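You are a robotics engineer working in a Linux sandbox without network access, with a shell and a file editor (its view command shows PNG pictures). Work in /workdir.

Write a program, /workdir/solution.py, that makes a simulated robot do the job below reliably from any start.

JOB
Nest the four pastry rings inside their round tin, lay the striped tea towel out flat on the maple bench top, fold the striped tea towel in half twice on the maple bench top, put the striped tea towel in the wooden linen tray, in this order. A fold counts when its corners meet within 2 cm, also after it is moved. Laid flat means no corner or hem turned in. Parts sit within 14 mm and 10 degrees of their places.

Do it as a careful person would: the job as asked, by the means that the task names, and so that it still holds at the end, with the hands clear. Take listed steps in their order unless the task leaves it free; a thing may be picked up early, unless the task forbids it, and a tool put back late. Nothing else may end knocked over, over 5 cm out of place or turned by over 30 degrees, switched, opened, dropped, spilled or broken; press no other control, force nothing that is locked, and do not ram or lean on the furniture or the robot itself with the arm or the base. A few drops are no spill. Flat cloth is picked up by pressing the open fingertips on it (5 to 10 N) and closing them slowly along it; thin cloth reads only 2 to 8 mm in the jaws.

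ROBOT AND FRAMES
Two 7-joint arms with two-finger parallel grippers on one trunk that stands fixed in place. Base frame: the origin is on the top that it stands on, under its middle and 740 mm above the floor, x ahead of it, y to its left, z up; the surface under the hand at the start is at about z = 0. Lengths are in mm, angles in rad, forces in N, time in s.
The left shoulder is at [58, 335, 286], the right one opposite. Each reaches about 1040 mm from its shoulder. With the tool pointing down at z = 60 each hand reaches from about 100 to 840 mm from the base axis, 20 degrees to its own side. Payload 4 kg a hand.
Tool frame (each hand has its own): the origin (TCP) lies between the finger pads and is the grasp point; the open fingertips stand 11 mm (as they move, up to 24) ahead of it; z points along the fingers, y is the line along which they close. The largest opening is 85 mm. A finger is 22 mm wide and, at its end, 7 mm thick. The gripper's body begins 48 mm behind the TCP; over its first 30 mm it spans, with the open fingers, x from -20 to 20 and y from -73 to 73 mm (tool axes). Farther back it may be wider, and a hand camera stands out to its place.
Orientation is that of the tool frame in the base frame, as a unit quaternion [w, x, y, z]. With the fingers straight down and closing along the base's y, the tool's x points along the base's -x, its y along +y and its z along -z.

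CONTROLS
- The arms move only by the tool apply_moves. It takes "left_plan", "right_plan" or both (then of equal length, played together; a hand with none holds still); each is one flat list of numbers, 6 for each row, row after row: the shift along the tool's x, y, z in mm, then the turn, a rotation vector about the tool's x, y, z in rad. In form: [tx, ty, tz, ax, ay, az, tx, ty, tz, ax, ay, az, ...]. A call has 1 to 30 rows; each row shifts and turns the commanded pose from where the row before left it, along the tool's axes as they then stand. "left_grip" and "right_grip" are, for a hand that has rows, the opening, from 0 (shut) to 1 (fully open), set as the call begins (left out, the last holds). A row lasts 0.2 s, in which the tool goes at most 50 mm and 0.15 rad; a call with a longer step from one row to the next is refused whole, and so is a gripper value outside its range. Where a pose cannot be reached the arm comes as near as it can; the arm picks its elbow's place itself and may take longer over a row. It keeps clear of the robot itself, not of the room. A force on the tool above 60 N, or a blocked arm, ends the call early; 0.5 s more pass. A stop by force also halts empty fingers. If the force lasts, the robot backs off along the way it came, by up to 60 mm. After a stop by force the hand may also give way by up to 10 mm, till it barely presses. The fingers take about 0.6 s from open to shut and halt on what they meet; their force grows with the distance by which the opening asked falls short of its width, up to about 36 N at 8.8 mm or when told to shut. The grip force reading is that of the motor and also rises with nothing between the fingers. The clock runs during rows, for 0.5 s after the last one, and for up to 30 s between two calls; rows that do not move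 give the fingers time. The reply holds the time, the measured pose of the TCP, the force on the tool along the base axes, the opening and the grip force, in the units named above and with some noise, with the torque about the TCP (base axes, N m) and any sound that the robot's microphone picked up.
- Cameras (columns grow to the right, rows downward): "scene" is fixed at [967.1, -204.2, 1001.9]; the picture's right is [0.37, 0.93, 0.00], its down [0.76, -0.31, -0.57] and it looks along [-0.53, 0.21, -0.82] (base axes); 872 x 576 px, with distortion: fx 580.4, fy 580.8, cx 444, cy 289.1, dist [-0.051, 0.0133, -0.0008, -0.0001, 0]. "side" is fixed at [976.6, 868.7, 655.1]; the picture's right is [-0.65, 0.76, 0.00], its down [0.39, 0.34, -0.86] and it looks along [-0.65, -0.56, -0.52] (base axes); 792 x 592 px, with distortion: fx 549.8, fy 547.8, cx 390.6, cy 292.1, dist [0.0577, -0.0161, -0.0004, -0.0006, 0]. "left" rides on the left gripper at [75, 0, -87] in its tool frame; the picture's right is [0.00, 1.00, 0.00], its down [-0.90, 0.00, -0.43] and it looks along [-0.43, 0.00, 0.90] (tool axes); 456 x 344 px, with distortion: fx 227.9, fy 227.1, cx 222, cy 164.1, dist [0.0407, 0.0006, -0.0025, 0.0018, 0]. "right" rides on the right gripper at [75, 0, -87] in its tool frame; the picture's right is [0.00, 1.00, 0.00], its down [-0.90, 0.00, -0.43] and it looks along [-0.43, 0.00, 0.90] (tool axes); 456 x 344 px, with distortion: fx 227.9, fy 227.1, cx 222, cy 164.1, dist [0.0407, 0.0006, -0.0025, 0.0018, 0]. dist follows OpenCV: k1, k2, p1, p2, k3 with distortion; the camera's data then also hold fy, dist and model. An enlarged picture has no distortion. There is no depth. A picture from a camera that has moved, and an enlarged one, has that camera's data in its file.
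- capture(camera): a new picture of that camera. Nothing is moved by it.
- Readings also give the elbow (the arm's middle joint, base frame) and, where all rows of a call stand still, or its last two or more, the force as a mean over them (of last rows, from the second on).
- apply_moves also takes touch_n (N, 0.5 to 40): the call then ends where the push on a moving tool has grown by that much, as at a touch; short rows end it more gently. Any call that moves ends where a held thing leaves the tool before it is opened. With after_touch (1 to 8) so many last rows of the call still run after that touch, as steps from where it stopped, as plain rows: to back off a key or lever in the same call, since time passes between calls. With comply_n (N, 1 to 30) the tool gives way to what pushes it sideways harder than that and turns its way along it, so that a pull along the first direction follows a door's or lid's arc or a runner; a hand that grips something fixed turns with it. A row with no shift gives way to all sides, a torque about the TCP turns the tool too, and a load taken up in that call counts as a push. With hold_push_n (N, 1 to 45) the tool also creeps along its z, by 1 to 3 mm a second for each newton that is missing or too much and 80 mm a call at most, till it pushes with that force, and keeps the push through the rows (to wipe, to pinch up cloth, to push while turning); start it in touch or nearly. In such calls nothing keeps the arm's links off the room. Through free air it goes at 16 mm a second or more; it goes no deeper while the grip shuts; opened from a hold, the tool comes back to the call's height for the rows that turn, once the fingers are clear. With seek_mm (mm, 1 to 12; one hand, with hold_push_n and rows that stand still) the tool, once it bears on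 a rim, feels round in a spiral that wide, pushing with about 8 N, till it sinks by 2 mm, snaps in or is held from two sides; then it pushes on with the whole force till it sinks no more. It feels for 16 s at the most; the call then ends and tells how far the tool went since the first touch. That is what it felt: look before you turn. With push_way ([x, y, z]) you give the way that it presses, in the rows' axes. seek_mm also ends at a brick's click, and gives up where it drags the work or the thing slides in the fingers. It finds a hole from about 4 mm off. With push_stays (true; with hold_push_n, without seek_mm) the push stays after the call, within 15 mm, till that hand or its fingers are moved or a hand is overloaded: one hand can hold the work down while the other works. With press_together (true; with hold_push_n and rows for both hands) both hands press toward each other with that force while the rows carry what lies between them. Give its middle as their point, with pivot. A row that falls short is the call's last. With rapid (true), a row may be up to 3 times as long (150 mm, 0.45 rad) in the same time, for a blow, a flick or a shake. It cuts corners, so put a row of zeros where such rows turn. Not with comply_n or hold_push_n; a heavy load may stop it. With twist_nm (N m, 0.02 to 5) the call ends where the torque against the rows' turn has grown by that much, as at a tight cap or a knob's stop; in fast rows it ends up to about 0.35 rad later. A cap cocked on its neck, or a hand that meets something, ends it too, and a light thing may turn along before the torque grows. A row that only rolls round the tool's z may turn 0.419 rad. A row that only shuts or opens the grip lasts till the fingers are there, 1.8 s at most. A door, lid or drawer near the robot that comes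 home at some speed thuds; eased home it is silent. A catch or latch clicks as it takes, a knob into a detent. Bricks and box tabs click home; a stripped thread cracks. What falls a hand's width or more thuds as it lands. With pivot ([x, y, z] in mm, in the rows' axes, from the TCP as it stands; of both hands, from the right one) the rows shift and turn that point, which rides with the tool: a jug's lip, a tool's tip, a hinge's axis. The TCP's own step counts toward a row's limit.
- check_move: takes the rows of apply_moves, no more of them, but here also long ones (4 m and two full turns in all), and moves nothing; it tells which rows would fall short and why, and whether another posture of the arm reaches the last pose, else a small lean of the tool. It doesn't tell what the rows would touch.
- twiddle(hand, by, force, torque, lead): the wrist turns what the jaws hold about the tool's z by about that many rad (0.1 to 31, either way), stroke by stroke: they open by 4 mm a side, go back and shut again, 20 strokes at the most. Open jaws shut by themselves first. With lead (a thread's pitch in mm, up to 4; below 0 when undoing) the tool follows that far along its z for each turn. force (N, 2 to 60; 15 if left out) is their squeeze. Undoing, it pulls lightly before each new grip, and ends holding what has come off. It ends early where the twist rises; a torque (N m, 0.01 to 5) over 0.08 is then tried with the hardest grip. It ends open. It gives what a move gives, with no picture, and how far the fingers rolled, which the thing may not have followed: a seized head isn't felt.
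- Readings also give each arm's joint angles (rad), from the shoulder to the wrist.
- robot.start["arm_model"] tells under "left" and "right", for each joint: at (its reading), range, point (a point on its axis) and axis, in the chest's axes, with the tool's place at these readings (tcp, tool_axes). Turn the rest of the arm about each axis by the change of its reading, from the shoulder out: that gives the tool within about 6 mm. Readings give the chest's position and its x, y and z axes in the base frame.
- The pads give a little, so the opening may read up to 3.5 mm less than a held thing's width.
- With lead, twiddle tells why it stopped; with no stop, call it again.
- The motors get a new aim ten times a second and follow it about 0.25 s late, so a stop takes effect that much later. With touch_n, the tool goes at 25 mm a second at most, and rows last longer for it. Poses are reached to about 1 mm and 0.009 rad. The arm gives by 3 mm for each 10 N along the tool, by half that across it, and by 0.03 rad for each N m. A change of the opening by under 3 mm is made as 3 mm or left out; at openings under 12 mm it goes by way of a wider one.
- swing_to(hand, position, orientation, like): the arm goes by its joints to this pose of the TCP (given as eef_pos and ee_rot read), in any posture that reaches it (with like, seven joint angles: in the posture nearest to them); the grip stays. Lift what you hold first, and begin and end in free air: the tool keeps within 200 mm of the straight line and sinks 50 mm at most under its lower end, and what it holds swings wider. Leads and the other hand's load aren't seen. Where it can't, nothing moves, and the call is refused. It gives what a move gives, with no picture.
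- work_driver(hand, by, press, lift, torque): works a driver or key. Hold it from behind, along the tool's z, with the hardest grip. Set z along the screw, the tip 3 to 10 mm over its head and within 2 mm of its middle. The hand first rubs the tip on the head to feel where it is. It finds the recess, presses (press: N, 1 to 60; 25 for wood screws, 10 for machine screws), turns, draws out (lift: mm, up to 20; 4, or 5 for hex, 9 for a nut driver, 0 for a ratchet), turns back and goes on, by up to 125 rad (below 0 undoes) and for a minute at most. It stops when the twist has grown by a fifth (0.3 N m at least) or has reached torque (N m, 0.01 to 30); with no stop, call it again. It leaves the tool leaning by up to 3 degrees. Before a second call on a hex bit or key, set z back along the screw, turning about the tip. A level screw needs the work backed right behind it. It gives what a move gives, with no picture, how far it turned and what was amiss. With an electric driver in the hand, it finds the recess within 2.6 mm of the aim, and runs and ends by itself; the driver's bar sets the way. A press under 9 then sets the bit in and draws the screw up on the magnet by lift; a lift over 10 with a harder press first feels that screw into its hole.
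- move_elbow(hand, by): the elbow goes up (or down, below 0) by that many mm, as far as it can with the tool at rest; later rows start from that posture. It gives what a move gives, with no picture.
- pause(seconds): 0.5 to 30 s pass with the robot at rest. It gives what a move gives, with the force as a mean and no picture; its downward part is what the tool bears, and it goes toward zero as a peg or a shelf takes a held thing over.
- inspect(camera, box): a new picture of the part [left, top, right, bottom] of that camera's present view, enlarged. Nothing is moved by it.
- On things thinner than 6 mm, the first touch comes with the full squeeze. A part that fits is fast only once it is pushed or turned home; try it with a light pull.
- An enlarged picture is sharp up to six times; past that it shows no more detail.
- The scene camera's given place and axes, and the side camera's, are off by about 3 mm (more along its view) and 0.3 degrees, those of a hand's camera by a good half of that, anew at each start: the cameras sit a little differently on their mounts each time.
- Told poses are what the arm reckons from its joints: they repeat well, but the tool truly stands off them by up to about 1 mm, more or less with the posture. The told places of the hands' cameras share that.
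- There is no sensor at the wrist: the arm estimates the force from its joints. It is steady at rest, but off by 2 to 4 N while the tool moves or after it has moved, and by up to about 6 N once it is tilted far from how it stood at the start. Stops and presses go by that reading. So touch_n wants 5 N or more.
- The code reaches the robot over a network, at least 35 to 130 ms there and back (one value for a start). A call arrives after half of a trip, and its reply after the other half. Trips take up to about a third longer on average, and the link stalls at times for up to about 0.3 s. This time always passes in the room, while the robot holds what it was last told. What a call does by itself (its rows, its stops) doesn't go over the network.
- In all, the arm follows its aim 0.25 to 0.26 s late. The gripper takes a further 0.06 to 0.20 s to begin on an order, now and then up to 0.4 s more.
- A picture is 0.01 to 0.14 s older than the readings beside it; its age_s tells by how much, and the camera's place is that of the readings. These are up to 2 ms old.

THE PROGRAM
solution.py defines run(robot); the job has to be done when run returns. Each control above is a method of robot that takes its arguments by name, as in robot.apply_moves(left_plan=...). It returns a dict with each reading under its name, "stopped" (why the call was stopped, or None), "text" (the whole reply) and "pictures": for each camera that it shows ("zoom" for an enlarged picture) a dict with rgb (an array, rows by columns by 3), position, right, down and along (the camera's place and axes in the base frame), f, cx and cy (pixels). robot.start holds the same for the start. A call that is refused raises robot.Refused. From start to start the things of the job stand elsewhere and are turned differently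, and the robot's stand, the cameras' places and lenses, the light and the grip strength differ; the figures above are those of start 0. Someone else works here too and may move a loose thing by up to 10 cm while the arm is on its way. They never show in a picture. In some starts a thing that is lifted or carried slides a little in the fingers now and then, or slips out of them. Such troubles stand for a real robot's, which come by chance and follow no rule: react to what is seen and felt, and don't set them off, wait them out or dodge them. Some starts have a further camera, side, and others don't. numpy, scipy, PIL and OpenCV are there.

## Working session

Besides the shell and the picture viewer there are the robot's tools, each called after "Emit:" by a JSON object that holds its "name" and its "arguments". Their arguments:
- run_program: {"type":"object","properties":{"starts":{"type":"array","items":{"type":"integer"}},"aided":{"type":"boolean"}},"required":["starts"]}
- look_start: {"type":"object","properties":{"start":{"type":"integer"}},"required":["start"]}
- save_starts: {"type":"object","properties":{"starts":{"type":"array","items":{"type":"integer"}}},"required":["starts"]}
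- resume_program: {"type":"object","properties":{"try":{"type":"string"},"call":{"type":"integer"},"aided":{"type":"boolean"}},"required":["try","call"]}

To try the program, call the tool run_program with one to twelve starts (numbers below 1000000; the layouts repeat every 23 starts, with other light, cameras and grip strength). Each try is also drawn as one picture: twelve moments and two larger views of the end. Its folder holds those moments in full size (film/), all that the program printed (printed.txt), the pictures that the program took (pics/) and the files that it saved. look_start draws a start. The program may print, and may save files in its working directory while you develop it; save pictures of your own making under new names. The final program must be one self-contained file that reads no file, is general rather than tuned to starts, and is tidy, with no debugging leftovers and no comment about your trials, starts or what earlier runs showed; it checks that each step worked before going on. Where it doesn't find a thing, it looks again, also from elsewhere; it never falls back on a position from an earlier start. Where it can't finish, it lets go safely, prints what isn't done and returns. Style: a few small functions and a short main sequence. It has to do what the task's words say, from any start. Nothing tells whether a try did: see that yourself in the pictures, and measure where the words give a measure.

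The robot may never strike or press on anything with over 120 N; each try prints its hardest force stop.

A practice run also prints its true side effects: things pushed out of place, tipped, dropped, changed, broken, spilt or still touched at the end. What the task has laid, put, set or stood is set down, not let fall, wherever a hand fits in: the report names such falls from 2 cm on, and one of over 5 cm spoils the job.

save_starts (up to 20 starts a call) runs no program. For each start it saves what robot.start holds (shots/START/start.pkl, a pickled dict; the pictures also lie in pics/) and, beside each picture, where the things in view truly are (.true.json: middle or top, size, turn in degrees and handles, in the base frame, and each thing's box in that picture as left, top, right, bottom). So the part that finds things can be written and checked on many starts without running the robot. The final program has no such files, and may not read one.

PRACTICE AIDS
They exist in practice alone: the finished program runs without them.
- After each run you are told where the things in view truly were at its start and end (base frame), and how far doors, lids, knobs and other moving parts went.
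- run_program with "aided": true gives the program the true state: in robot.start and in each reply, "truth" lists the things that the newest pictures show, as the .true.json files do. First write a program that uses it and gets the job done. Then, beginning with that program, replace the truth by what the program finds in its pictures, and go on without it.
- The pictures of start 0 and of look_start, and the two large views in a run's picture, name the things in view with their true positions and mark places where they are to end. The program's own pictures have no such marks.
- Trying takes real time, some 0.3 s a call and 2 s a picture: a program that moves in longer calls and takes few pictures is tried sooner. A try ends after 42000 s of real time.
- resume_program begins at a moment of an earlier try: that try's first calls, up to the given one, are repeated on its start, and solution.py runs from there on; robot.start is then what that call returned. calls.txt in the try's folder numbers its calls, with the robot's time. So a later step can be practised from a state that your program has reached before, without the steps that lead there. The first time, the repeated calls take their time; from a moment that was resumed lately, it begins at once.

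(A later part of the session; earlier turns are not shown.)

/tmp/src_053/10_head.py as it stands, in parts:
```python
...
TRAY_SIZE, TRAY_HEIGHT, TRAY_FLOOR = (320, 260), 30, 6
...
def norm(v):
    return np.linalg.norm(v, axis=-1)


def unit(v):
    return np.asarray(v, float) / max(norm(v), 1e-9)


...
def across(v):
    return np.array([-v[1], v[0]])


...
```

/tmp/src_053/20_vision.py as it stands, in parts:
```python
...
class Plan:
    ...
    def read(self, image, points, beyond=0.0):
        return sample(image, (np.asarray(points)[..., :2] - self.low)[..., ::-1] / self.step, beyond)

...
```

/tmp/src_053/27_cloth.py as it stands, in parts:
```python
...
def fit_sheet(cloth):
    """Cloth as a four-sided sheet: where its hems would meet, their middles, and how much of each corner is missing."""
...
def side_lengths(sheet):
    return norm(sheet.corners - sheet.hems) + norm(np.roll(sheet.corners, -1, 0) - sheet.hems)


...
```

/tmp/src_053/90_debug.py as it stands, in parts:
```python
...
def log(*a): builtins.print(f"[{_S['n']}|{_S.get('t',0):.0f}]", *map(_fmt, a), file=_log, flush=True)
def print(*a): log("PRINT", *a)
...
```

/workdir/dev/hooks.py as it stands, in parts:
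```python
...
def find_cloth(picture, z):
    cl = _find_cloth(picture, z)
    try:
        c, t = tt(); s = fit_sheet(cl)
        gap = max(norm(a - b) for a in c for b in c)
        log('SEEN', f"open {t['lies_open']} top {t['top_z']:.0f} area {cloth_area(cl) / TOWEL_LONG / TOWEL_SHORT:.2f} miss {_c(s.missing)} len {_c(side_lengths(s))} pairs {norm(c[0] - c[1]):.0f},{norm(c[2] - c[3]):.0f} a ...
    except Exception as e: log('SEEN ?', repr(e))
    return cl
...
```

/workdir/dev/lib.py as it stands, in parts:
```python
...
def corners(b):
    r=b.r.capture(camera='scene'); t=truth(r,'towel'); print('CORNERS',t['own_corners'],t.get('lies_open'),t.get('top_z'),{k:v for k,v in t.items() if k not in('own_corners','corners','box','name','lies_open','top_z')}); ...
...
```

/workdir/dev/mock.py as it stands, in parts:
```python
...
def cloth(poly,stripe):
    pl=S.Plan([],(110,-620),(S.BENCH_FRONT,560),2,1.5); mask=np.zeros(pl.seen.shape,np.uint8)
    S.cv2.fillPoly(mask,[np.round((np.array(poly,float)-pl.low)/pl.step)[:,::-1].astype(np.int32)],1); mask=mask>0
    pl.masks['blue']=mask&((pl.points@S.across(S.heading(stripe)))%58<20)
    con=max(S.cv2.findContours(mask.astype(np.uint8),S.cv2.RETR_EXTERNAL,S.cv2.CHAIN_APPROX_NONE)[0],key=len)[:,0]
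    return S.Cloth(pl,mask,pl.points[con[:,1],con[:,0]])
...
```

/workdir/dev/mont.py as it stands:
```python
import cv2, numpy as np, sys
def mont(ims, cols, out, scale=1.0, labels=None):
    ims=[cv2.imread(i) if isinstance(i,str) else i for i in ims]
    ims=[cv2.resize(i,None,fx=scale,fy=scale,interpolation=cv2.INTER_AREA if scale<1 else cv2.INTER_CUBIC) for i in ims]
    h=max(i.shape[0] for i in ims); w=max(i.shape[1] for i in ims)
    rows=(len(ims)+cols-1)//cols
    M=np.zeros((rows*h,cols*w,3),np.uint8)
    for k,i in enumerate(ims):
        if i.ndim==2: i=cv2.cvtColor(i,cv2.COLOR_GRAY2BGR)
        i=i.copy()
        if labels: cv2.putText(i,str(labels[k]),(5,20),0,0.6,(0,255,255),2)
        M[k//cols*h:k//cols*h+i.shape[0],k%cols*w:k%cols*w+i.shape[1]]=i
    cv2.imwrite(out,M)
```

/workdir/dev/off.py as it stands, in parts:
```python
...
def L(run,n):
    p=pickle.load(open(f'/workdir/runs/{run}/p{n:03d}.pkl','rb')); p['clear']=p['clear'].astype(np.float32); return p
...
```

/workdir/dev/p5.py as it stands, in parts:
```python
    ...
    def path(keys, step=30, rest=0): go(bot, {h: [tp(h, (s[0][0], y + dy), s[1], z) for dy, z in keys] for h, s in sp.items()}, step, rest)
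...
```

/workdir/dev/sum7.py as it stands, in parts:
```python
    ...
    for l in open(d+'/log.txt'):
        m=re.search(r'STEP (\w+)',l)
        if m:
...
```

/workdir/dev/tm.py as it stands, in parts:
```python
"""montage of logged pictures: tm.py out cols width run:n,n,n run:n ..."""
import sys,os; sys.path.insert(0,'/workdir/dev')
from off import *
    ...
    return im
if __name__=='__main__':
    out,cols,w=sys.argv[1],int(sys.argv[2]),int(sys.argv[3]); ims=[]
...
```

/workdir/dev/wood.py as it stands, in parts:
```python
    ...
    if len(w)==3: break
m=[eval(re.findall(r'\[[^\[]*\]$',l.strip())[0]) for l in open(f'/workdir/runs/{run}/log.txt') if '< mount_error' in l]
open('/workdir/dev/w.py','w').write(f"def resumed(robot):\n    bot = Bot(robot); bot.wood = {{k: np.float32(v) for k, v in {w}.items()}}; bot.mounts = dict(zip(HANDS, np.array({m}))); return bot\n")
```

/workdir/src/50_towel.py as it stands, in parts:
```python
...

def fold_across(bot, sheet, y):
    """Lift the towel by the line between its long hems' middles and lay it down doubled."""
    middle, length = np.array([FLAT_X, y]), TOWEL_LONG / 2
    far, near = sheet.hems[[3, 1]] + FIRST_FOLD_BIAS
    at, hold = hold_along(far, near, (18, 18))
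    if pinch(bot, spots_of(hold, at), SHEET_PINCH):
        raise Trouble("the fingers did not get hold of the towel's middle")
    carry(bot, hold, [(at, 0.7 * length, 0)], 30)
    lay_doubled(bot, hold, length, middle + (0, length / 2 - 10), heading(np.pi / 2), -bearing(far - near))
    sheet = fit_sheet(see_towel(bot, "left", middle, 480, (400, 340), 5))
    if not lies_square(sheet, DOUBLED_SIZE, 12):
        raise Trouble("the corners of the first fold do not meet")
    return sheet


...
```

```bash
cd /workdir; python3 dev/sum8.py 043 049 054 | sed 's/\[np.*//' | cut -c1-120; cat dev/q5.py | head -60; grep -n "FIRST_FOLD_BIAS" /tmp/src_04*/50_towel.py /tmp/src_053/50_towel.py runs/049_start112/solution.py runs/054_start124/solution.py
```

```text
100 F1 far v,u,z -3 5 5 | near 1 10 5 
    fold_a v [-14,-2,2,-6] u [3,3,-3,10] z [0,2,2,8] 3D 17 2D 17
    move_f v [-14,0,0,-13] u [-22,1,-1,11] z [0,4,6,10] 3D 35 2D 33
    slide_ v [-13,0,0,-13] u [-23,1,-1,10] z [0,3,5,9] 3D 35 2D 33
101 F1 far v,u,z -1 -1 5 | near -0 6 2 
    fold_a v [-10,-3,3,-5] u [0,1,-1,5] z [0,2,2,3] 3D 13 2D 13
    move_f v [-1,-1,1,-16] u [-4,1,-1,9] z [0,1,2,4] 3D 20 2D 20
    slide_ v [-2,-1,1,-17] u [-4,1,-1,8] z [0,1,2,3] 3D 21 2D 21
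102 F1 far v,u,z 2 4 5 | near -2 8 1 
    fold_a v [-9,-3,3,-2] u [7,3,-3,0] z [0,10,9,10] 3D 18 2D 16
    move_f v [-5,-1,1,-9] u [10,3,-3,-1] z [0,10,10,10] 3D 17 2D 14
    slide_ v [-5,-1,1,-9] u [9,2,-2,-1] z [0,10,11,11] 3D 17 2D 13
103 F1 far v,u,z 18 2 1 | near -22 40 0 
104 F1 far v,u,z -1 4 3 | near -2 9 7 
    fold_a v [-12,-1,1,-9] u [-2,2,-2,4] z [0,2,3,12] 3D 15 2D 13
    move_f v [-20,-1,1,-17] u [6,4,-4,0] z [0,0,0,11] 3D 25 2D 25
    slide_ v [-18,-1,1,-17] u [6,4,-4,1] z [0,1,1,11] 3D 22 2D 22
106 F1 far v,u,z 3 2 2 | near -1 13 2 
107 F1 far v,u,z 1 4 6 | near -3 14 3 
    fold_a v [-13,3,-3,-20] u [4,-1,1,23] z [0,1,3,6] 3D 35 2D 35
108 F1 far v,u,z 3 5 1 | near -2 9 1 
    fold_a v [-11,-3,3,-5] u [1,2,-2,4] z [0,0,0,9] 3D 14 2D 14
    move_f v [-4,-3,3,-14] u [5,4,-4,3] z [0,1,2,9] 3D 20 2D 18
    slide_ v [-4,-2,2,-15] u [5,5,-5,3] z [0,1,2,9] 3D 20 2D 18
110 F1 far v,u,z -10 -2 13 | near -1 10 -1 
    fold_a v [-37,16,-16,-19] u [-5,-6,6,13] z [0,3,6,5] 3D 54 2D 54
111 F1 far v,u,z 0 1 1 | near -1 11 2 
    fold_a v [-15,-1,1,-7] u [4,3,-3,9] z [0,2,2,5] 3D 18 2D 18
    move_f v [-31,-14,14,-1] u [7,7,-7,2] z [0,3,0,3] 3D 49 2D 49
    slide_ v [-32,-14,14,-3] u [6,7,-7,1] z [0,3,0,3] 3D 49 2D 49
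112 F1 far v,u,z -2 6 0 | near 1 8 4 
    fold_a v [-13,3,-3,-5] u [0,-3,3,9] z [0,1,2,8] 3D 16 2D 16
    move_f v [-9,8,-8,-26] u [1,-4,4,12] z [0,4,1,8] 3D 39 2D 39
    slide_ v [-10,8,-8,-25] u [2,-4,4,12] z [0,4,1,8] 3D 39 2D 39
113 F1 far v,u,z -4 3 6 | near -2 6 4 
    fold_a v [7,17,-17,-21] u [-7,-10,10,17] z [0,5,0,5] 3D 47 2D 47
114 F1 far v,u,z -2 5 1 | near -0 9 3 
    fold_a v [8,18,-18,-22] u [-10,-9,9,19] z [0,3,0,6] 3D 48 2D 48
115 F1 far v,u,z 0 3 10 | near -6 3 0 
    fold_a v [-9,-1,1,-10] u [1,1,-1,2] z [0,2,2,3] 3D 12 2D 12
    move_f v [-2,0,0,-19] u [2,2,-2,3] z [0,2,3,4] 3D 20 2D 20
    slide_ v [-2,0,0,-20] u [2,2,-2,4] z [0,2,3,3] 3D 21 2D 21
116 F1 far v,u,z -2 4 5 | near 5 17 4 
    fold_a v [-14,3,-3,-6] u [-8,-2,2,11] z [0,0,3,14] 3D 25 2D 21
    move_f v [12,7,-7,-23] u [0,-1,1,9] z [0,2,7,14] 3D 41 2D 38
    slide_ v [13,8,-8,-23] u [0,-1,1,10] z [0,2,7,13] 3D 40 2D 38
117 F1 far v,u,z -5 4 4 | near 3 9 2 
    fold_a v [-10,9,-9,-21] u [3,-6,6,18] z [0,0,1,3] 3D 40 2D 40
118 F1 far v,u,z -3 6 1 | near -1 3 0 
    fold_a v [-11,-2,2,-3] u [6,2,-2,-2] z [0,0,3,6] 3D 15 2D 15
    move_f v [0,-2,2,-12] u [6,2,-2,0] z [0,2,9,10] 3D 17 2D 13
119 F1 far v,u,z -3 3 5 | near -0 7 4 
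    fold_a v [-17,0,0,-18] u [1,2,-2,16] z [0,1,2,6] 3D 26 2D 25
120 F1 far v,u,z -1 5 0 | near 2 6 0 
    fold_a v [-13,1,-1,-6] u [3,0,0,4] z [0,2,3,3] 3D 14 2D 14
    move_f v [-1,0,0,-15] u [1,0,0,3] z [0,1,2,3] 3D 16 2D 16
    slide_ v [-2,0,0,-16] u [1,0,0,4] z [0,1,2,3] 3D 17 2D 17
121 F1 far v,u,z -2 5 0 | near 6 6 0 
    fold_a v [-5,5,-5,-2] u [3,1,-1,2] z [0,1,3,3] 3D 11 2D 11
    move_f v [8,7,-7,-13] u [-2,-2,2,8] z [0,4,3,5] 3D 25 2D 25
    slide_ v [8,7,-7,-13] u [-3,-2,2,9] z [0,4,3,5] 3D 25 2D 25
122 F1 far v,u,z 3 6 1 | near -7 4 -4 
    fold_a v [-13,-1,1,-10] u [5,-1,1,1] z [0,0,9,7] 3D 18 2D 15
    move_f v [-5,0,0,-18] u [5,0,0,4] z [0,1,11,6] 3D 19 2D 19
123 F1 far v,u,z -6 2 0 | near 2 6 4 
    fold_a v [-19,16,-16,-23] u [4,-7,7,11] z [0,5,1,6] 3D 44 2D 44
124 F1 far v,u,z -3 5 2 | near 1 9 3 
125 F1 far v,u,z 1 4 2 | near -0 3 13 
    fold_a v [-24,-1,1,-6] u [1,-3,3,3] z [1,0,1,16] 3D 25 2D 25
    move_f v [-15,0,0,-17] u [3,-1,1,7] z [0,1,3,15] 3D 24 2D 20
126 F1 far v,u,z -7 4 4 | near 3 12 0 
    fold_a v [-16,-1,1,-5] u [0,4,-4,8] z [0,2,3,2] 3D 19 2D 18
    move_f v [-5,-1,1,-17] u [1,3,-3,12] z [0,3,3,0] 3D 23 2D 23
127 F1 far v,u,z -6 2 4 | near 4 5 0 
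    fold_a v [-32,-1,1,-4] u [-8,2,-2,4] z [0,0,1,1] 3D 34 2D 34
    move_f v [-15,0,0,-9] u [6,4,-4,4] z [0,2,3,3] 3D 18 2D 18
131 F1 far v,u,z -3 5 6 | near -3 5 4 
    fold_a v [-13,-1,1,0] u [1,2,-2,2] z [0,0,1,3] 3D 14 2D 14
    move_f v [14,-1,1,2] u [-6,2,-2,2] z [0,2,3,5] 3D 17 2D 17
PATIENCE = 800
_move_folded = move_folded
def move_folded(bot, sheet, middle, *a): return _move_folded(bot, sheet, middle + V['off'], *a)
_carry2 = carry
def carry(bot, hold, way, step=48, rest=0, lean=None):
    if V.get('slip') and rest and len(hold) == 2:
        V['slip'][0] -= 1
        if V['slip'][0] < 0:
            hand = V.pop('slip')[1]; log('PRINT slip', hand); bot.grip({hand: 20}, 3); bot.grip({hand: 0})
    _carry2(bot, hold, way, step, rest, lean)
_run0 = _run
def _run(robot):
    global DOUBLED_PINCH, PATIENCE
    bot = Bot(robot); bench = Bench(bot)
    k = KEYS.get(int(abs(sum(robot.start['pictures']['scene']['position'])) * 10), 0)
    DOUBLED_PINCH = DOUBLED_PINCH._replace(opening=(70, 82, 62)[k % 3])
    V.update(aided=1, off=np.array([(0, 0), (10, -9), (0, 0), (-10, 9)][k % 4])); log('gap', DOUBLED_PINCH.opening, V['off'])
    attempt({"ready": bot.calibrate, "rings": lambda: nest_rings(bot), "towel": lambda: put_towel_away(bot, bench)})
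    if _S['t'] < 700:
        log('STAGE again'); tray = measure_tray(bot); PATIENCE = _S['t'] + 560; V['off'] = np.zeros(2)
        V['slip'] = [k % 3, HANDS[k // 3 % 2]] if k >= 6 else None
        pinch(bot, {"right": (tray.at, tray.angle - np.pi)}, SHEET_PINCH)
        attempt({"towel": lambda: put_towel_away(bot, bench)})
    attempt({"restore": bench.restore}); attempt({"park": lambda: bot.park(HANDS)})
/tmp/src_047/50_towel.py:267:FIRST_FOLD_BIAS = np.array([[0, -0.6], [0, 0.6]])  # the upper layer tends to come out toward the robot
/tmp/src_047/50_towel.py:297:    far, near = sheet.hems[[3, 1]] + FIRST_FOLD_BIAS
/tmp/src_053/50_towel.py:267:FIRST_FOLD_BIAS = np.array([[0, -0.6], [0, 0.6]])  # the upper layer tends to come out toward the robot
/tmp/src_053/50_towel.py:297:    far, near = sheet.hems[[3, 1]] + FIRST_FOLD_BIAS
runs/049_start112/solution.py:1453:FIRST_FOLD_BIAS = np.array([[0, -0.6], [0, 0.6]])  # the upper layer tends to come out toward the robot
runs/049_start112/solution.py:1483:    far, near = sheet.hems[[3, 1]] + FIRST_FOLD_BIAS
runs/054_start124/solution.py:1473:FIRST_FOLD_BIAS = np.array([[0, -0.6], [0, 0.6]])  # the upper layer tends to come out toward the robot
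runs/054_start124/solution.py:1502:    far, near = sheet.hems[[3, 1]] + FIRST_FOLD_BIAS
```

View /workdir/runs/064_start124/exp.png

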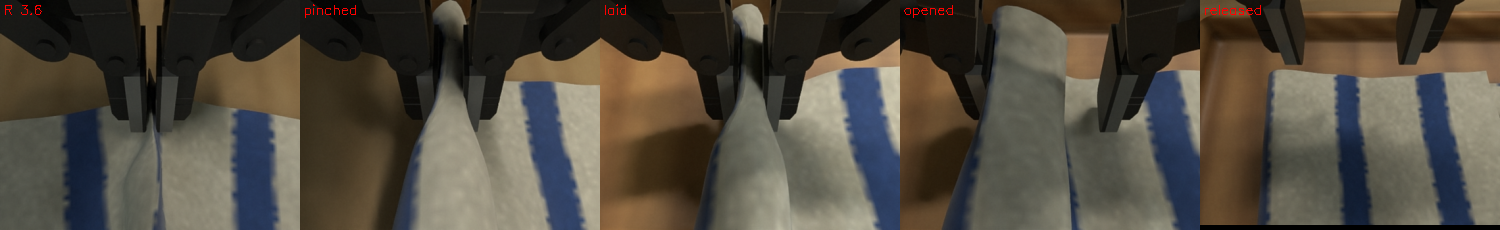

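```bash
cd /workdir; cat dev/off.py; cat > dev/z1.py <<'E'
import sys,glob,re; sys.path.insert(0,'/workdir/dev')
from tm import *
np.set_printoptions(precision=1,suppress=True,linewidth=200)
def looks(run):
    out=[];stage=None
    for l in open(f'/workdir/runs/{run}/log.txt'):
        m=re.search(r'STEP (\w+)',l)
        if m: stage=m.group(1)
        if ' SEEN ' in l and ' T [[' in l: out.append((stage,int(l[1:l.index('|')]),l))
    return out
def stripes(cl,a,b,half=25):
    d=unit(b-a); t=np.arange(-10,norm(b-a)+10,0.5)
    pts=a+t[:,None,None]*d+np.arange(-half,half+1,2)[None,:,None]*across(d)
    prof=cl.plan.read(cl.plan.masks['blue'],pts).mean(1)>0.5
    lab,n=ndimage.label(prof)
    return np.array([t[lab==k+1].mean() for k in range(n)]),np.array([(lab==k+1).sum()/2 for k in range(n)])
if __name__=='__main__':
  for run in sorted(glob.glob('/workdir/runs/049_*'))[:8]:
    run=run.split('/')[-1]; ls=looks(run)
    i=[k for k,l in enumerate(ls) if l[0]=='fold_across'][0]
    cl=find_cloth(L(run,ls[i-1][1]),2); s=fit_sheet(cl)
    print(run,norm(s.hems[1]-s.hems[3]).round(),*stripes(cl,s.hems[1],s.hems[3]))
E
python3 dev/z1.py
```

```text
import glob,pickle,sys
exec(''.join(open(f).read() for f in sorted(glob.glob('/workdir/src/[1-8]*.py'))))
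from mont import mont
def prep(p,wood=None):
    if wood is None:
        g=np.array([(x,y,0) for x in range(270,560,10) for y in range(-400,600,10)],float)
        u=project(p,g).astype(int); u=u[(u[:,0]>=0)&(u[:,0]<456)&(u[:,1]>=0)&(u[:,1]<190)]
        wood=np.median(p['rgb'][u[:,1],u[:,0]],0).astype(np.float32)
    p['wood']=wood; p['clear']=np.ones(p['rgb'].shape[:2],np.float32)
    if 'dist' in p and p['rgb'].shape[1]==456: p['clear'][192:]=0
    return p
def L(run,n):
    p=pickle.load(open(f'/workdir/runs/{run}/p{n:03d}.pkl','rb')); p['clear']=p['clear'].astype(np.float32); return p
def bgr(p): return p['rgb'][...,::-1].copy()
def dots(im,p,pts,c=(0,255,255),r=1):
    for u in project(p,pts).reshape(-1,2): cv2.circle(im,tuple(np.round(u).astype(int)),r,c,-1)
    return im
049_start112 332.0 [ 36.8  95.5 155.2 214.2 273.2 328.5] [12.  13.5 15.  14.  15.   4.5]
049_start113 333.0 [ 37.   94.8 154.5 213.5 272.8 328.5] [14.5 16.  16.5 16.5 17.   7.5]
049_start114 335.0 [ 39.   98.  158.  217.  276.2 331.8] [15.5 16.5 16.5 16.5 17.   6. ]
049_start115 335.0 [ 40.2  99.2 158.5 217.2 276.5 331.2] [15.  15.  16.5 16.  17.5  6. ]
049_start116 334.0 [  5.2  57.  115.2 174.  234.  294. ] [ 6.  16.5 16.  16.5 16.5 16.5]
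049_start117 334.0 [ 39.   97.8 157.8 217.  275.8 330.5] [15.5 16.  17.  16.5 17.   6.5]
049_start118 334.0 [  4.5  58.8 117.5 176.  236.2 295.5] [ 5.5 17.  16.5 16.5 16.  16.5]
049_start119 335.0 [ 39.   97.8 157.8 216.8 275.8 330.8] [15.5 16.  17.  16.  17.   6. ]
```

```bash
cd /workdir; cat > dev/z2.py <<'E'
from z1 import *
import ast
def stripe_places(cloth, start, way, length):
    steps = np.arange(0, length, 0.5)
    points = start + steps[:, None, None] * way + np.arange(-15, 16, 2)[:, None] * across(way)
    blue = cloth.plan.read(cloth.plan.masks["blue"], points).mean(1) > 0.5
    labels, count = ndimage.label(blue)
    return np.array([steps[labels == k].mean() for k in range(1, count + 1) if 20 < np.sum(labels == k) < 44])
rows=[]
for run in sorted(glob.glob('/workdir/runs/04[39]_*')+glob.glob('/workdir/runs/054_*')):
    run=run.split('/')[-1]; ls=looks(run); order=None; prev=None
    for stage,n,l in ls:
        c=np.array(ast.literal_eval(re.search(r' T (\S+)',l).group(1)),float); S=np.array(ast.literal_eval(re.search(r' S (\S+)',l).group(1)),float)
        if stage=='fold_across' and prev[0]!='fold_across':
            cl=find_cloth(L(run,prev[1]),2); s=fit_sheet(cl); pc=prev[2]
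            k=[np.argmin(norm(pc[:,:2]-p)) for p in s.corners]; order=[k[3],k[0],k[1],k[2]]
            marks=stripe_places(cl,s.hems[1],unit(s.hems[3]-s.hems[1]),160)
        elif order and stage in('fold_along','move_folded','slide_cloth') and np.ptp(c,axis=0).max()<90:
            tray=stage!='fold_along'
            cl=find_cloth(L(run,n),TRAY_FLOOR+7 if tray else 7); s=fit_sheet(cl); k=1 if tray else 2
            a,b=s.corners[k],s.corners[k+1]; way=unit(b-a); side=across(way)
            a2=a+45*unit(s.corners[k-1]-a); b2=b+45*unit(s.corners[k-2]-b)
            m=stripe_places(cl,a2,unit(b2-a2),norm(b2-a2)); O=norm(b2-a2)
            q=c[order]; v=-(q[:,:2]-a)@way; u=-(q[:,:2]-a)@side
            d=max(norm(x-y) for x in q for y in q)
            print(run[4:],stage[:4],'marks',marks,'seen',m,'O',O.round(),'U',side_lengths(s)[k-1].round(),'miss',s.missing[k].round(),'| v',v.round(),'u',u.round(),'d',round(d),'| short',(m[0]-marks[0]).round() if len(m) else None)
        prev=(stage,n,c)
E
cd dev; python3 z2.py | sed 's/\.\( \|\]\)/\1/g; s/  */ /g'
```

```text
start100 fold marks [ 39 96.8 154 ] seen [ 46 104.2 163.2] O 172.0 U 237.0 miss 5.0 | v [-13 -0 3 -5] u [ -3 -4 -10 3] d 17 | short 7.0
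start100 move marks [ 39 96.8 154 ] seen [ 50.5 107.8] O 159.0 U 244.0 miss 12.0 | v [-15 -1 -1 -14] u [-34 -11 -13 -1] d 35 | short 12.0
start100 slid marks [ 39 96.8 154 ] seen [ 52 109.2] O 166.0 U 245.0 miss 12.0 | v [-15 -2 -2 -15] u [-35 -11 -14 -2] d 35 | short 13.0
start101 fold marks [ 39 97.5 154.2] seen [ 44.2 103.5 162.2] O 171.0 U 237.0 miss 9.0 | v [-11 -4 1 -6] u [-6 -4 -7 -1] d 13 | short 5.0
start101 move marks [ 39 97.5 154.2] seen [ 51.2 109.2] O 162.0 U 239.0 miss 10.0 | v [ -1 -1 1 -16] u [-13 -8 -10 1] d 20 | short 12.0
start101 slid marks [ 39 97.5 154.2] seen [ 51.2 109.2] O 166.0 U 239.0 miss 10.0 | v [ -0 0 2 -16] u [-13 -8 -10 -0] d 21 | short 12.0
start102 fold marks [ 37.8 96.2 154.2] seen [ 40.5 100.2 160.5] O 169.0 U 236.0 miss 2.0 | v [-8 -2 4 -1] u [ 4 -0 -6 -3] d 18 | short 3.0
start102 move marks [ 37.8 96.2 154.2] seen [ 46.2 104.8] O 159.0 U 242.0 miss 2.0 | v [-4 1 3 -7] u [ 7 -1 -6 -4] d 17 | short 8.0
start102 slid marks [ 37.8 96.2 154.2] seen [ 47 105.8] O 164.0 U 238.0 miss 1.0 | v [-3 1 3 -7] u [ 7 -0 -5 -4] d 17 | short 9.0
start104 fold marks [ 38.2 96 153.5] seen [ 46.8 106.5 165.8] O 175.0 U 239.0 miss 8.0 | v [-13 -2 1 -10] u [-5 -3 -6 0] d 15 | short 8.0
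start104 move marks [ 38.2 96 153.5] seen [ 54.2 112.2] O 172.0 U 242.0 miss 6.0 | v [-20 -1 2 -17] u [ 2 -1 -9 -4] d 25 | short 16.0
start104 slid marks [ 38.2 96 153.5] seen [ 54 112] O 172.0 U 242.0 miss 4.0 | v [-17 -1 2 -17] u [ 2 -0 -8 -3] d 22 | short 16.0
start107 fold marks [ 38.2 96.8 153.8] seen [ 56.2 112.8 167.5] O 173.0 U 253.0 miss 24.0 | v [-15 1 -5 -22] u [-20 -26 -24 0] d 35 | short 18.0
start108 fold marks [ 39.8 98.2 154.5] seen [ 44.5 103.8 163 ] O 172.0 U 238.0 miss 6.0 | v [-11 -3 3 -6] u [-1 -0 -3 2] d 14 | short 5.0
start108 move marks [ 39.8 98.2 154.5] seen [ 53 111.2] O 168.0 U 235.0 miss 5.0 | v [ -6 -4 1 -16] u [ 5 4 -5 3] d 20 | short 13.0
start108 slid marks [ 39.8 98.2 154.5] seen [ 54 111.8] O 169.0 U 236.0 miss 5.0 | v [ -6 -4 0 -16] u [ 4 4 -5 3] d 20 | short 14.0
start110 fold marks [ 59.2 118.5] seen [ 84.5 142.2] O 195.0 U 235.0 miss 18.0 | v [-51 2 -30 -34] u [-10 -16 -1 6] d 54 | short 25.0
start111 fold marks [ 37.5 95.5 153.2] seen [ 45.5 105 164.5] O 174.0 U 242.0 miss 9.0 | v [-14 -1 2 -7] u [ -6 -7 -14 -1] d 18 | short 8.0
start111 move marks [ 37.5 95.5 153.2] seen [ 51.2 107.8] O 165.0 U 246.0 miss 18.0 | v [-44 -27 1 -14] u [ 4 2 -16 -5] d 49 | short 14.0
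start111 slid marks [ 37.5 95.5 153.2] seen [ 52.8 109.2] O 168.0 U 243.0 miss 20.0 | v [-44 -26 1 -15] u [ 3 3 -15 -5] d 49 | short 15.0
start112 fold marks [ 36.8 95.2 153.8] seen [ 44.8 103 162.2] O 171.0 U 242.0 miss 9.0 | v [-13 2 -3 -6] u [ -6 -10 -4 2] d 16 | short 8.0
start112 move marks [ 36.8 95.2 153.8] seen [ 66.2 125.5] O 180.0 U 238.0 miss 11.0 | v [-23 -5 -21 -39] u [ -4 -11 -1 9] d 39 | short 30.0
start112 slid marks [ 36.8 95.2 153.8] seen [ 65.8 124.8] O 179.0 U 238.0 miss 11.0 | v [-22 -4 -20 -38] u [ -3 -11 -1 9] d 39 | short 29.0
start113 fold marks [ 36.8 94.8 152.8] seen [ 67.2 128 ] O 181.0 U 240.0 miss 9.0 | v [-10 -1 -35 -39] u [-4 -7 13 21] d 47 | short 30.0
start114 fold marks [39 98] seen [ 67.5 127.5] O 180.0 U 234.0 miss 3.0 | v [ -8 2 -34 -38] u [-3 -2 15 25] d 48 | short 28.0
start115 fold marks [40.5 99.2] seen [ 44.2 103.5 162.8] O 172.0 U 237.0 miss 6.0 | v [ -9 -1 1 -11] u [-1 -1 -3 -0] d 12 | short 4.0
start115 move marks [40.5 99.2] seen [ 54.2 112.2] O 166.0 U 236.0 miss 5.0 | v [ -2 -0 0 -19] u [-2 -2 -5 -1] d 20 | short 14.0
start115 slid marks [40.5 99.2] seen [ 54 112] O 167.0 U 236.0 miss 5.0 | v [ -2 0 1 -20] u [-2 -2 -6 -0] d 21 | short 14.0
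start116 fold marks [ 57 115.2] seen [ 63.2 122.8] O 173.0 U 242.0 miss 3.0 | v [-13 4 -2 -4] u [-19 -13 -9 0] d 25 | short 6.0
start116 move marks [ 57 115.2] seen [ 87.2 143 ] O 170.0 U 247.0 miss 16.0 | v [ 0 -5 -19 -35] u [-12 -12 -10 1] d 41 | short 30.0
start116 slid marks [ 57 115.2] seen [ 86.8 143.5] O 173.0 U 249.0 miss 17.0 | v [ 1 -4 -19 -35] u [-12 -13 -10 1] d 40 | short 30.0
start117 fold marks [ 39.2 97.8 154.5] seen [ 62.2 120.2] O 178.0 U 244.0 miss 21.0 | v [-18 1 -17 -29] u [-10 -19 -7 6] d 40 | short 23.0
start118 fold marks [ 58.8 117.5] seen [ 62.8 121.2] O 171.0 U 234.0 miss 4.0 | v [-12 -4 1 -4] u [ 6 2 -1 -2] d 15 | short 4.0
start118 move marks [ 58.8 117.5] seen [ 67.8 124.8] O 164.0 U 235.0 miss 3.0 | v [ -2 -4 -0 -14] u [ 6 2 -2 -0] d 17 | short 9.0
start119 fold marks [ 38.8 97.8 154.5] seen [ 51.2 110 168.2] O 176.0 U 244.0 miss 15.0 | v [-17 0 -1 -18] u [-12 -13 -16 3] d 26 | short 12.0
start120 fold marks [ 37.5 96.2 153.8] seen [ 44.5 103.8 163.5] O 173.0 U 239.0 miss 7.0 | v [-10 3 2 -3] u [-1 -4 -4 -0] d 14 | short 7.0
start120 move marks [ 37.5 96.2 153.8] seen [ 52 110] O 164.0 U 239.0 miss 6.0 | v [ -0 1 1 -14] u [-2 -4 -3 -0] d 16 | short 14.0
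start120 slid marks [ 37.5 96.2 153.8] seen [ 51.8 109.8] O 166.0 U 238.0 miss 5.0 | v [ 0 2 2 -14] u [-1 -3 -2 2] d 17 | short 14.0
start121 fold marks [ 38.5 97.5 154.5] seen [ 45 104.5 164.5] O 174.0 U 235.0 miss 7.0 | v [-10 0 -11 -7] u [-0 -3 -4 -2] d 11 | short 6.0
start121 move marks [ 38.5 97.5 154.5] seen [ 56.2 112.5] O 162.0 U 244.0 miss 12.0 | v [ -1 -2 -16 -23] u [-11 -11 -6 1] d 25 | short 18.0
start121 slid marks [ 38.5 97.5 154.5] seen [ 57.5 114.2] O 166.0 U 240.0 miss 11.0 | v [ -2 -3 -18 -23] u [-9 -8 -4 4] d 25 | short 19.0
start122 fold marks [ 38.5 97.5 154.2] seen [ 43.5 103.5 163.5] O 172.0 U 237.0 miss 3.0 | v [-15 -3 0 -11] u [ 2 -3 -2 -1] d 18 | short 5.0
start122 move marks [ 38.5 97.5 154.2] seen [ 50.8 109.2] O 162.0 U 231.0 miss 2.0 | v [ -8 -3 -2 -20] u [ 4 -1 -1 2] d 19 | short 12.0
start123 fold marks [ 38.5 95.8 153.8] seen [ 67.8 126.5 183 ] O 193.0 U 231.0 miss 9.0 | v [-35 0 -32 -39] u [ 5 -9 7 13] d 44 | short 29.0
start125 fold marks [ 38.8 96 153.5] seen [ 44.8 104.2 162.5] O 173.0 U 241.0 miss 3.0 | v [-24 -1 2 -6] u [-4 -9 -4 -3] d 25 | short 6.0
start125 move marks [ 38.8 96 153.5] seen [ 53 111.2 167.5] O 175.0 U 244.0 miss 14.0 | v [-16 -1 -1 -18] u [ -7 -13 -11 -3] d 24 | short 14.0
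start126 fold marks [ 34.8 93 152 ] seen [ 44.5 103.5 163 ] O 174.0 U 240.0 miss 7.0 | v [-18 -3 -0 -7] u [ -6 -3 -12 1] d 19 | short 10.0
start126 move marks [ 34.8 93 152 ] seen [ 51.2 109.2] O 162.0 U 236.0 miss 6.0 | v [ -5 -0 1 -16] u [ -7 -5 -10 5] d 23 | short 16.0
start127 fold marks [ 37.5 95.2 153.8] seen [ 39.2 99 158.2] O 176.0 U 240.0 miss 6.0 | v [-31 -0 3 -2] u [-13 -3 -8 -1] d 34 | short 2.0
start127 move marks [ 37.5 95.2 153.8] seen [ 45.5 100.8] O 150.0 U 239.0 miss 6.0 | v [-13 2 2 -7] u [ -0 -2 -10 -2] d 18 | short 8.0
start131 fold marks [ 38.8 97 154.5] seen [ 38.8 98 156.2] O 167.0 U 242.0 miss 5.0 | v [-12 0 2 1] u [-5 -3 -8 -4] d 14 | short 0.0
start131 move marks [ 38.8 97 154.5] seen [ 49 107.2] O 160.0 U 238.0 miss 11.0 | v [ 0 -15 -13 -12] u [-9 -1 -4 -1] d 17 | short 10.0
```

```bash
cd /workdir; python3 dev/sum7.py 049 054 | cut -c1-420; grep -E "STEP|SEEN|PRINT|PINCH|span" runs/049_start117/log.txt | sed -n '/fold_along/,$p' | cut -c1-190 | head -40
```

```text
112 down tL403 H I D |F1 ->6,9 [0,1,23,14] ->16,10/16 =16 |T l6.8 r5.6 =39 slide =39
113 down tL418 H I D |F1 ->8,7 [0,5,53,38] ->11,10/48 =47 !corners of second fold do not meet! tL ? ? tR ? ? tL ? ? tR ? ? tL ? tR ? tL480 H I D down !Not done, because towel would not lie flat!
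114 !Trying again: blue ring does not go down i! !Trying again: stopped in row 3 (left hand)! down tL423 H I D |F1 ->5,9 [0,1,51,39] ->10,12/49 =48 !corners of second fold do not meet! tL ? ? tR ? ? tL ? ? tR ? tL ? tR ? tL ? tR ? down down !Not done, because towel stays tangled: lay!
115 down tL481 H I D |F1 ->10,7 [0,4,23,11] ->9,10/11 =12 |T l6.9 r7.1 =20 slide =21
116 down tL481 H I tL478 H I D |F1 ->18,7 [21,14,0,1] ->14,16/25 =25 |T l9.6 r12.4 =41 slide =40
117 down tL427 H I D O D |F1 ->8,10 [0,8,39,26] ->22,16/39 =40 !corners of second fold do not meet! tL ? ? tR ? tL419 H I O ? ? ? !towel is nowhere to be seen! ? ? ? !towel is nowhere to be seen! ? ? ? !towel is nowhere to be seen! ? ? ? !towel is nowhere to be seen! ? ? ? !towel is nowhere to be seen! ? ? ? !towel is nowhere to be seen! ? ? ? !towel is nowhere to be seen! ? ? ? !towel is nowhere to be seen! ? ? ? !t
118 down tL419 H I D O D s0 |F1 ->3,6 [0,13,3,0] ->5,10/16 =15 |T l6.1 r7.5 =17 slide !hands would come too near each other! down tL ? ? ? down !towel hangs in a bundle! tL ? ? down !towel hangs in a bundle! tL ? ? tR ? H I O down !Not done, because towel would not lie flat!
119 down tL387 H I D |F1 ->7,8 [0,6,24,6] ->17,26/26 =26 !corners of second fold do not meet! tL ? ? tR ? tL427 H I O D I D s2 O D s0 down !Not done, because towel would not lie flat!
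120 down tL420 H I D |F1 ->5,6 [0,0,22,13] ->14,4/14 =14 |T l6.5 r10.9 =16 slide =17
121 !Trying again: fingers did not get hold! down tL401 H I D O D |F1 ->5,8 [0,1,21,14] ->10,6/11 =11 |T l6.5 r6.8 =25 slide =25
122 !Trying again: fingers did not get hold! down tL470 H I tL484 H I D |F1 ->7,9 [4,2,0,17] ->13,10/18 =18 |T l6.4 r10.8 =19 slide !hands would come too near each other! down tL ? ? ? down !towel hangs in a bundle! tL482 H I D O down !Not done, because towel would not lie flat!
123 down tL419 H I D |F1 ->7,7 [0,26,42,36] ->38,9/43 =44 !corners of second fold do not meet! tL ? tR ? tL406 H I D O D s1 I tL352 tR342 tL373 H I O down !Not done, because towel would not lie flat!
124 !var 56 0.70! tL434 H I D |F1 ->6,10 |F2 l2.3 r2.6 !fingers did not get hold of both open hems!
125 !var 56 0.45! tL459 H I D |F1 ->4,13 |F2 l3.0 r4.8 [0,16,12,0] ->23,16/25 =25 |T l6.3 r10.0 jamjam =24 !off [5.0, 5.7] -2.62!
126 !var 56 0.45! tL415 H I D |F1 ->9,12 |F2 l0.0 l3.2 r5.0 [0,3,14,2] ->14,15/18 =19 |T l6.5 r7.6 =23 !off [0.2, 9.1] -1.97!
127 !var 56 0.70! tL426 H I D |F1 ->7,6 |F2 l3.0 r4.6 [0,12,10,3] ->32,8/33 =34 |T l4.6 r7.2 =18 !off [0.5, 11.4] -2.10!
128 !var 56 0.70! tL433 H I D O D s1 I tL ? H I !towel would not lie flat!
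129 !var 56 0.45! tL460 H I D O D D s1 I tL459 H I D !towel would not lie flat!
130 !var 56 0.45! tL422 H I !stopped in row 16 (left hand): force on to!
131 !var 56 0.45! tL403 H I D |F1 ->7,7 |F2 l3.6 r4.4 [0,3,14,2] ->11,6/14 =14 |T l6.8 r8.5 =17 !off [0.3, 11.9] -4.59!
[268|384] STEP fold_along
[268|384] STEP pitch_tent
[278|411] PINCH l2.6/17 
[285|422] PINCH ridge 2.60 12.50 calls 6
[285|422] STEP fold_along
[294|438] SEEN open 0.28 top 28 area 0.28 miss [11,2,21,3] len [166,244,181,238] pairs 21,18 all 40 T [[200,4,1],[218,-7,1],[228,-24,4],[217,-10,2]] S [[396,207],[232,226],[199,-15],[380,-30
[294|438] PRINT Beginning again with the towel: the corners of the second fold do not meet
[294|438] STEP spread_towel
[297|444] SEEN open 0.28 top 28 area 0.28 miss [13,2,23,4] len [167,247,183,240] pairs 21,18 all 40 T [[200,4,1],[218,-7,1],[228,-24,4],[217,-10,2]] S [[394,208],[229,228],[196,-17],[379,-32
[307|459] PINCH l6.1/31 
[308|460] STEP trailL
[312|473] SEEN ? AttributeError("'NoneType' object has no attribute 'outline'")
[317|486] SEEN ? AttributeError("'NoneType' object has no attribute 'outline'")
[322|500] SEEN open 0.21 top 83 area 0.08 miss [0,6,10,1] len [153,80,152,57] pairs 66,32 all 100 T [[502,300,1],[438,282,1],[466,378,1],[486,353,1]] S [[438,233],[292,277],[270,201],[405,18
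[332|518] PINCH r1.9/19 
[332|518] STEP stretch
[334|523] span 186.53
[337|528] STEP trailR
[341|538] SEEN ? AttributeError("'NoneType' object has no attribute 'outline'")
[346|551] SEEN open 0.18 top 177 area 0.06 miss [1,0,0,0] len [124,2,63,68] pairs 28,28 all 110 T [[342,54,1],[354,29,1],[357,139,1],[330,131,3]] S [[398,121],[376,51],[374,51],[434,70]]
[356|568] PINCH l2.9/22 
[356|568] STEP stretch
[358|571] span 219.83
[361|578] STEP trailL
[365|588] SEEN open 0.28 top 310 area 0.15 miss [2,1,2,10] len [159,132,176,125] pairs 398,381 all 412 T [[389,416,224],[363,84,6],[356,135,1],[429,389,275]] S [[467,224],[314,269],[307,137]
[375|600] PINCH r3.8/32 
[375|600] STEP stretch
[377|605] span 419.40
[377|605] STEP take_long_hem
[380|612] SEEN open 0.38 top 74 area 0.29 miss [7,32,1,2938] len [26,355,3268,2938] pairs 420,459 all 459 T [[440,325,1],[536,-81,45],[467,-90,1],[559,358,36]] S [[576,340],[602,342],[457,20
[386|619] SEEN open 0.4 top 75 area 0.19 miss [2,5,7,2] len [120,354,82,385] pairs 409,456 all 456 T [[427,311,1],[536,-81,45],[471,-93,1],[558,355,1]] S [[526,372],[423,313],[447,-38],[525,
[396|632] PINCH l1.9/43 
[396|632] STEP lay_inward
[396|632] STEP stretch
[398|635] span 355.64
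[412|655] SEEN open 0.62 top 34 area 0.64 miss [17,10,1,1] len [343,457,80,441] pairs 449,450 all 468 T [[267,379,1],[291,-69,3],[306,-58,1],[590,291,1]] S [[593,294],[264,388],[292,-68],[37
[422|671] PINCH l2.6/32 r3.2/42 
[422|671] STEP lay_outward
[422|671] STEP stretch
[424|676] span 422.03
```

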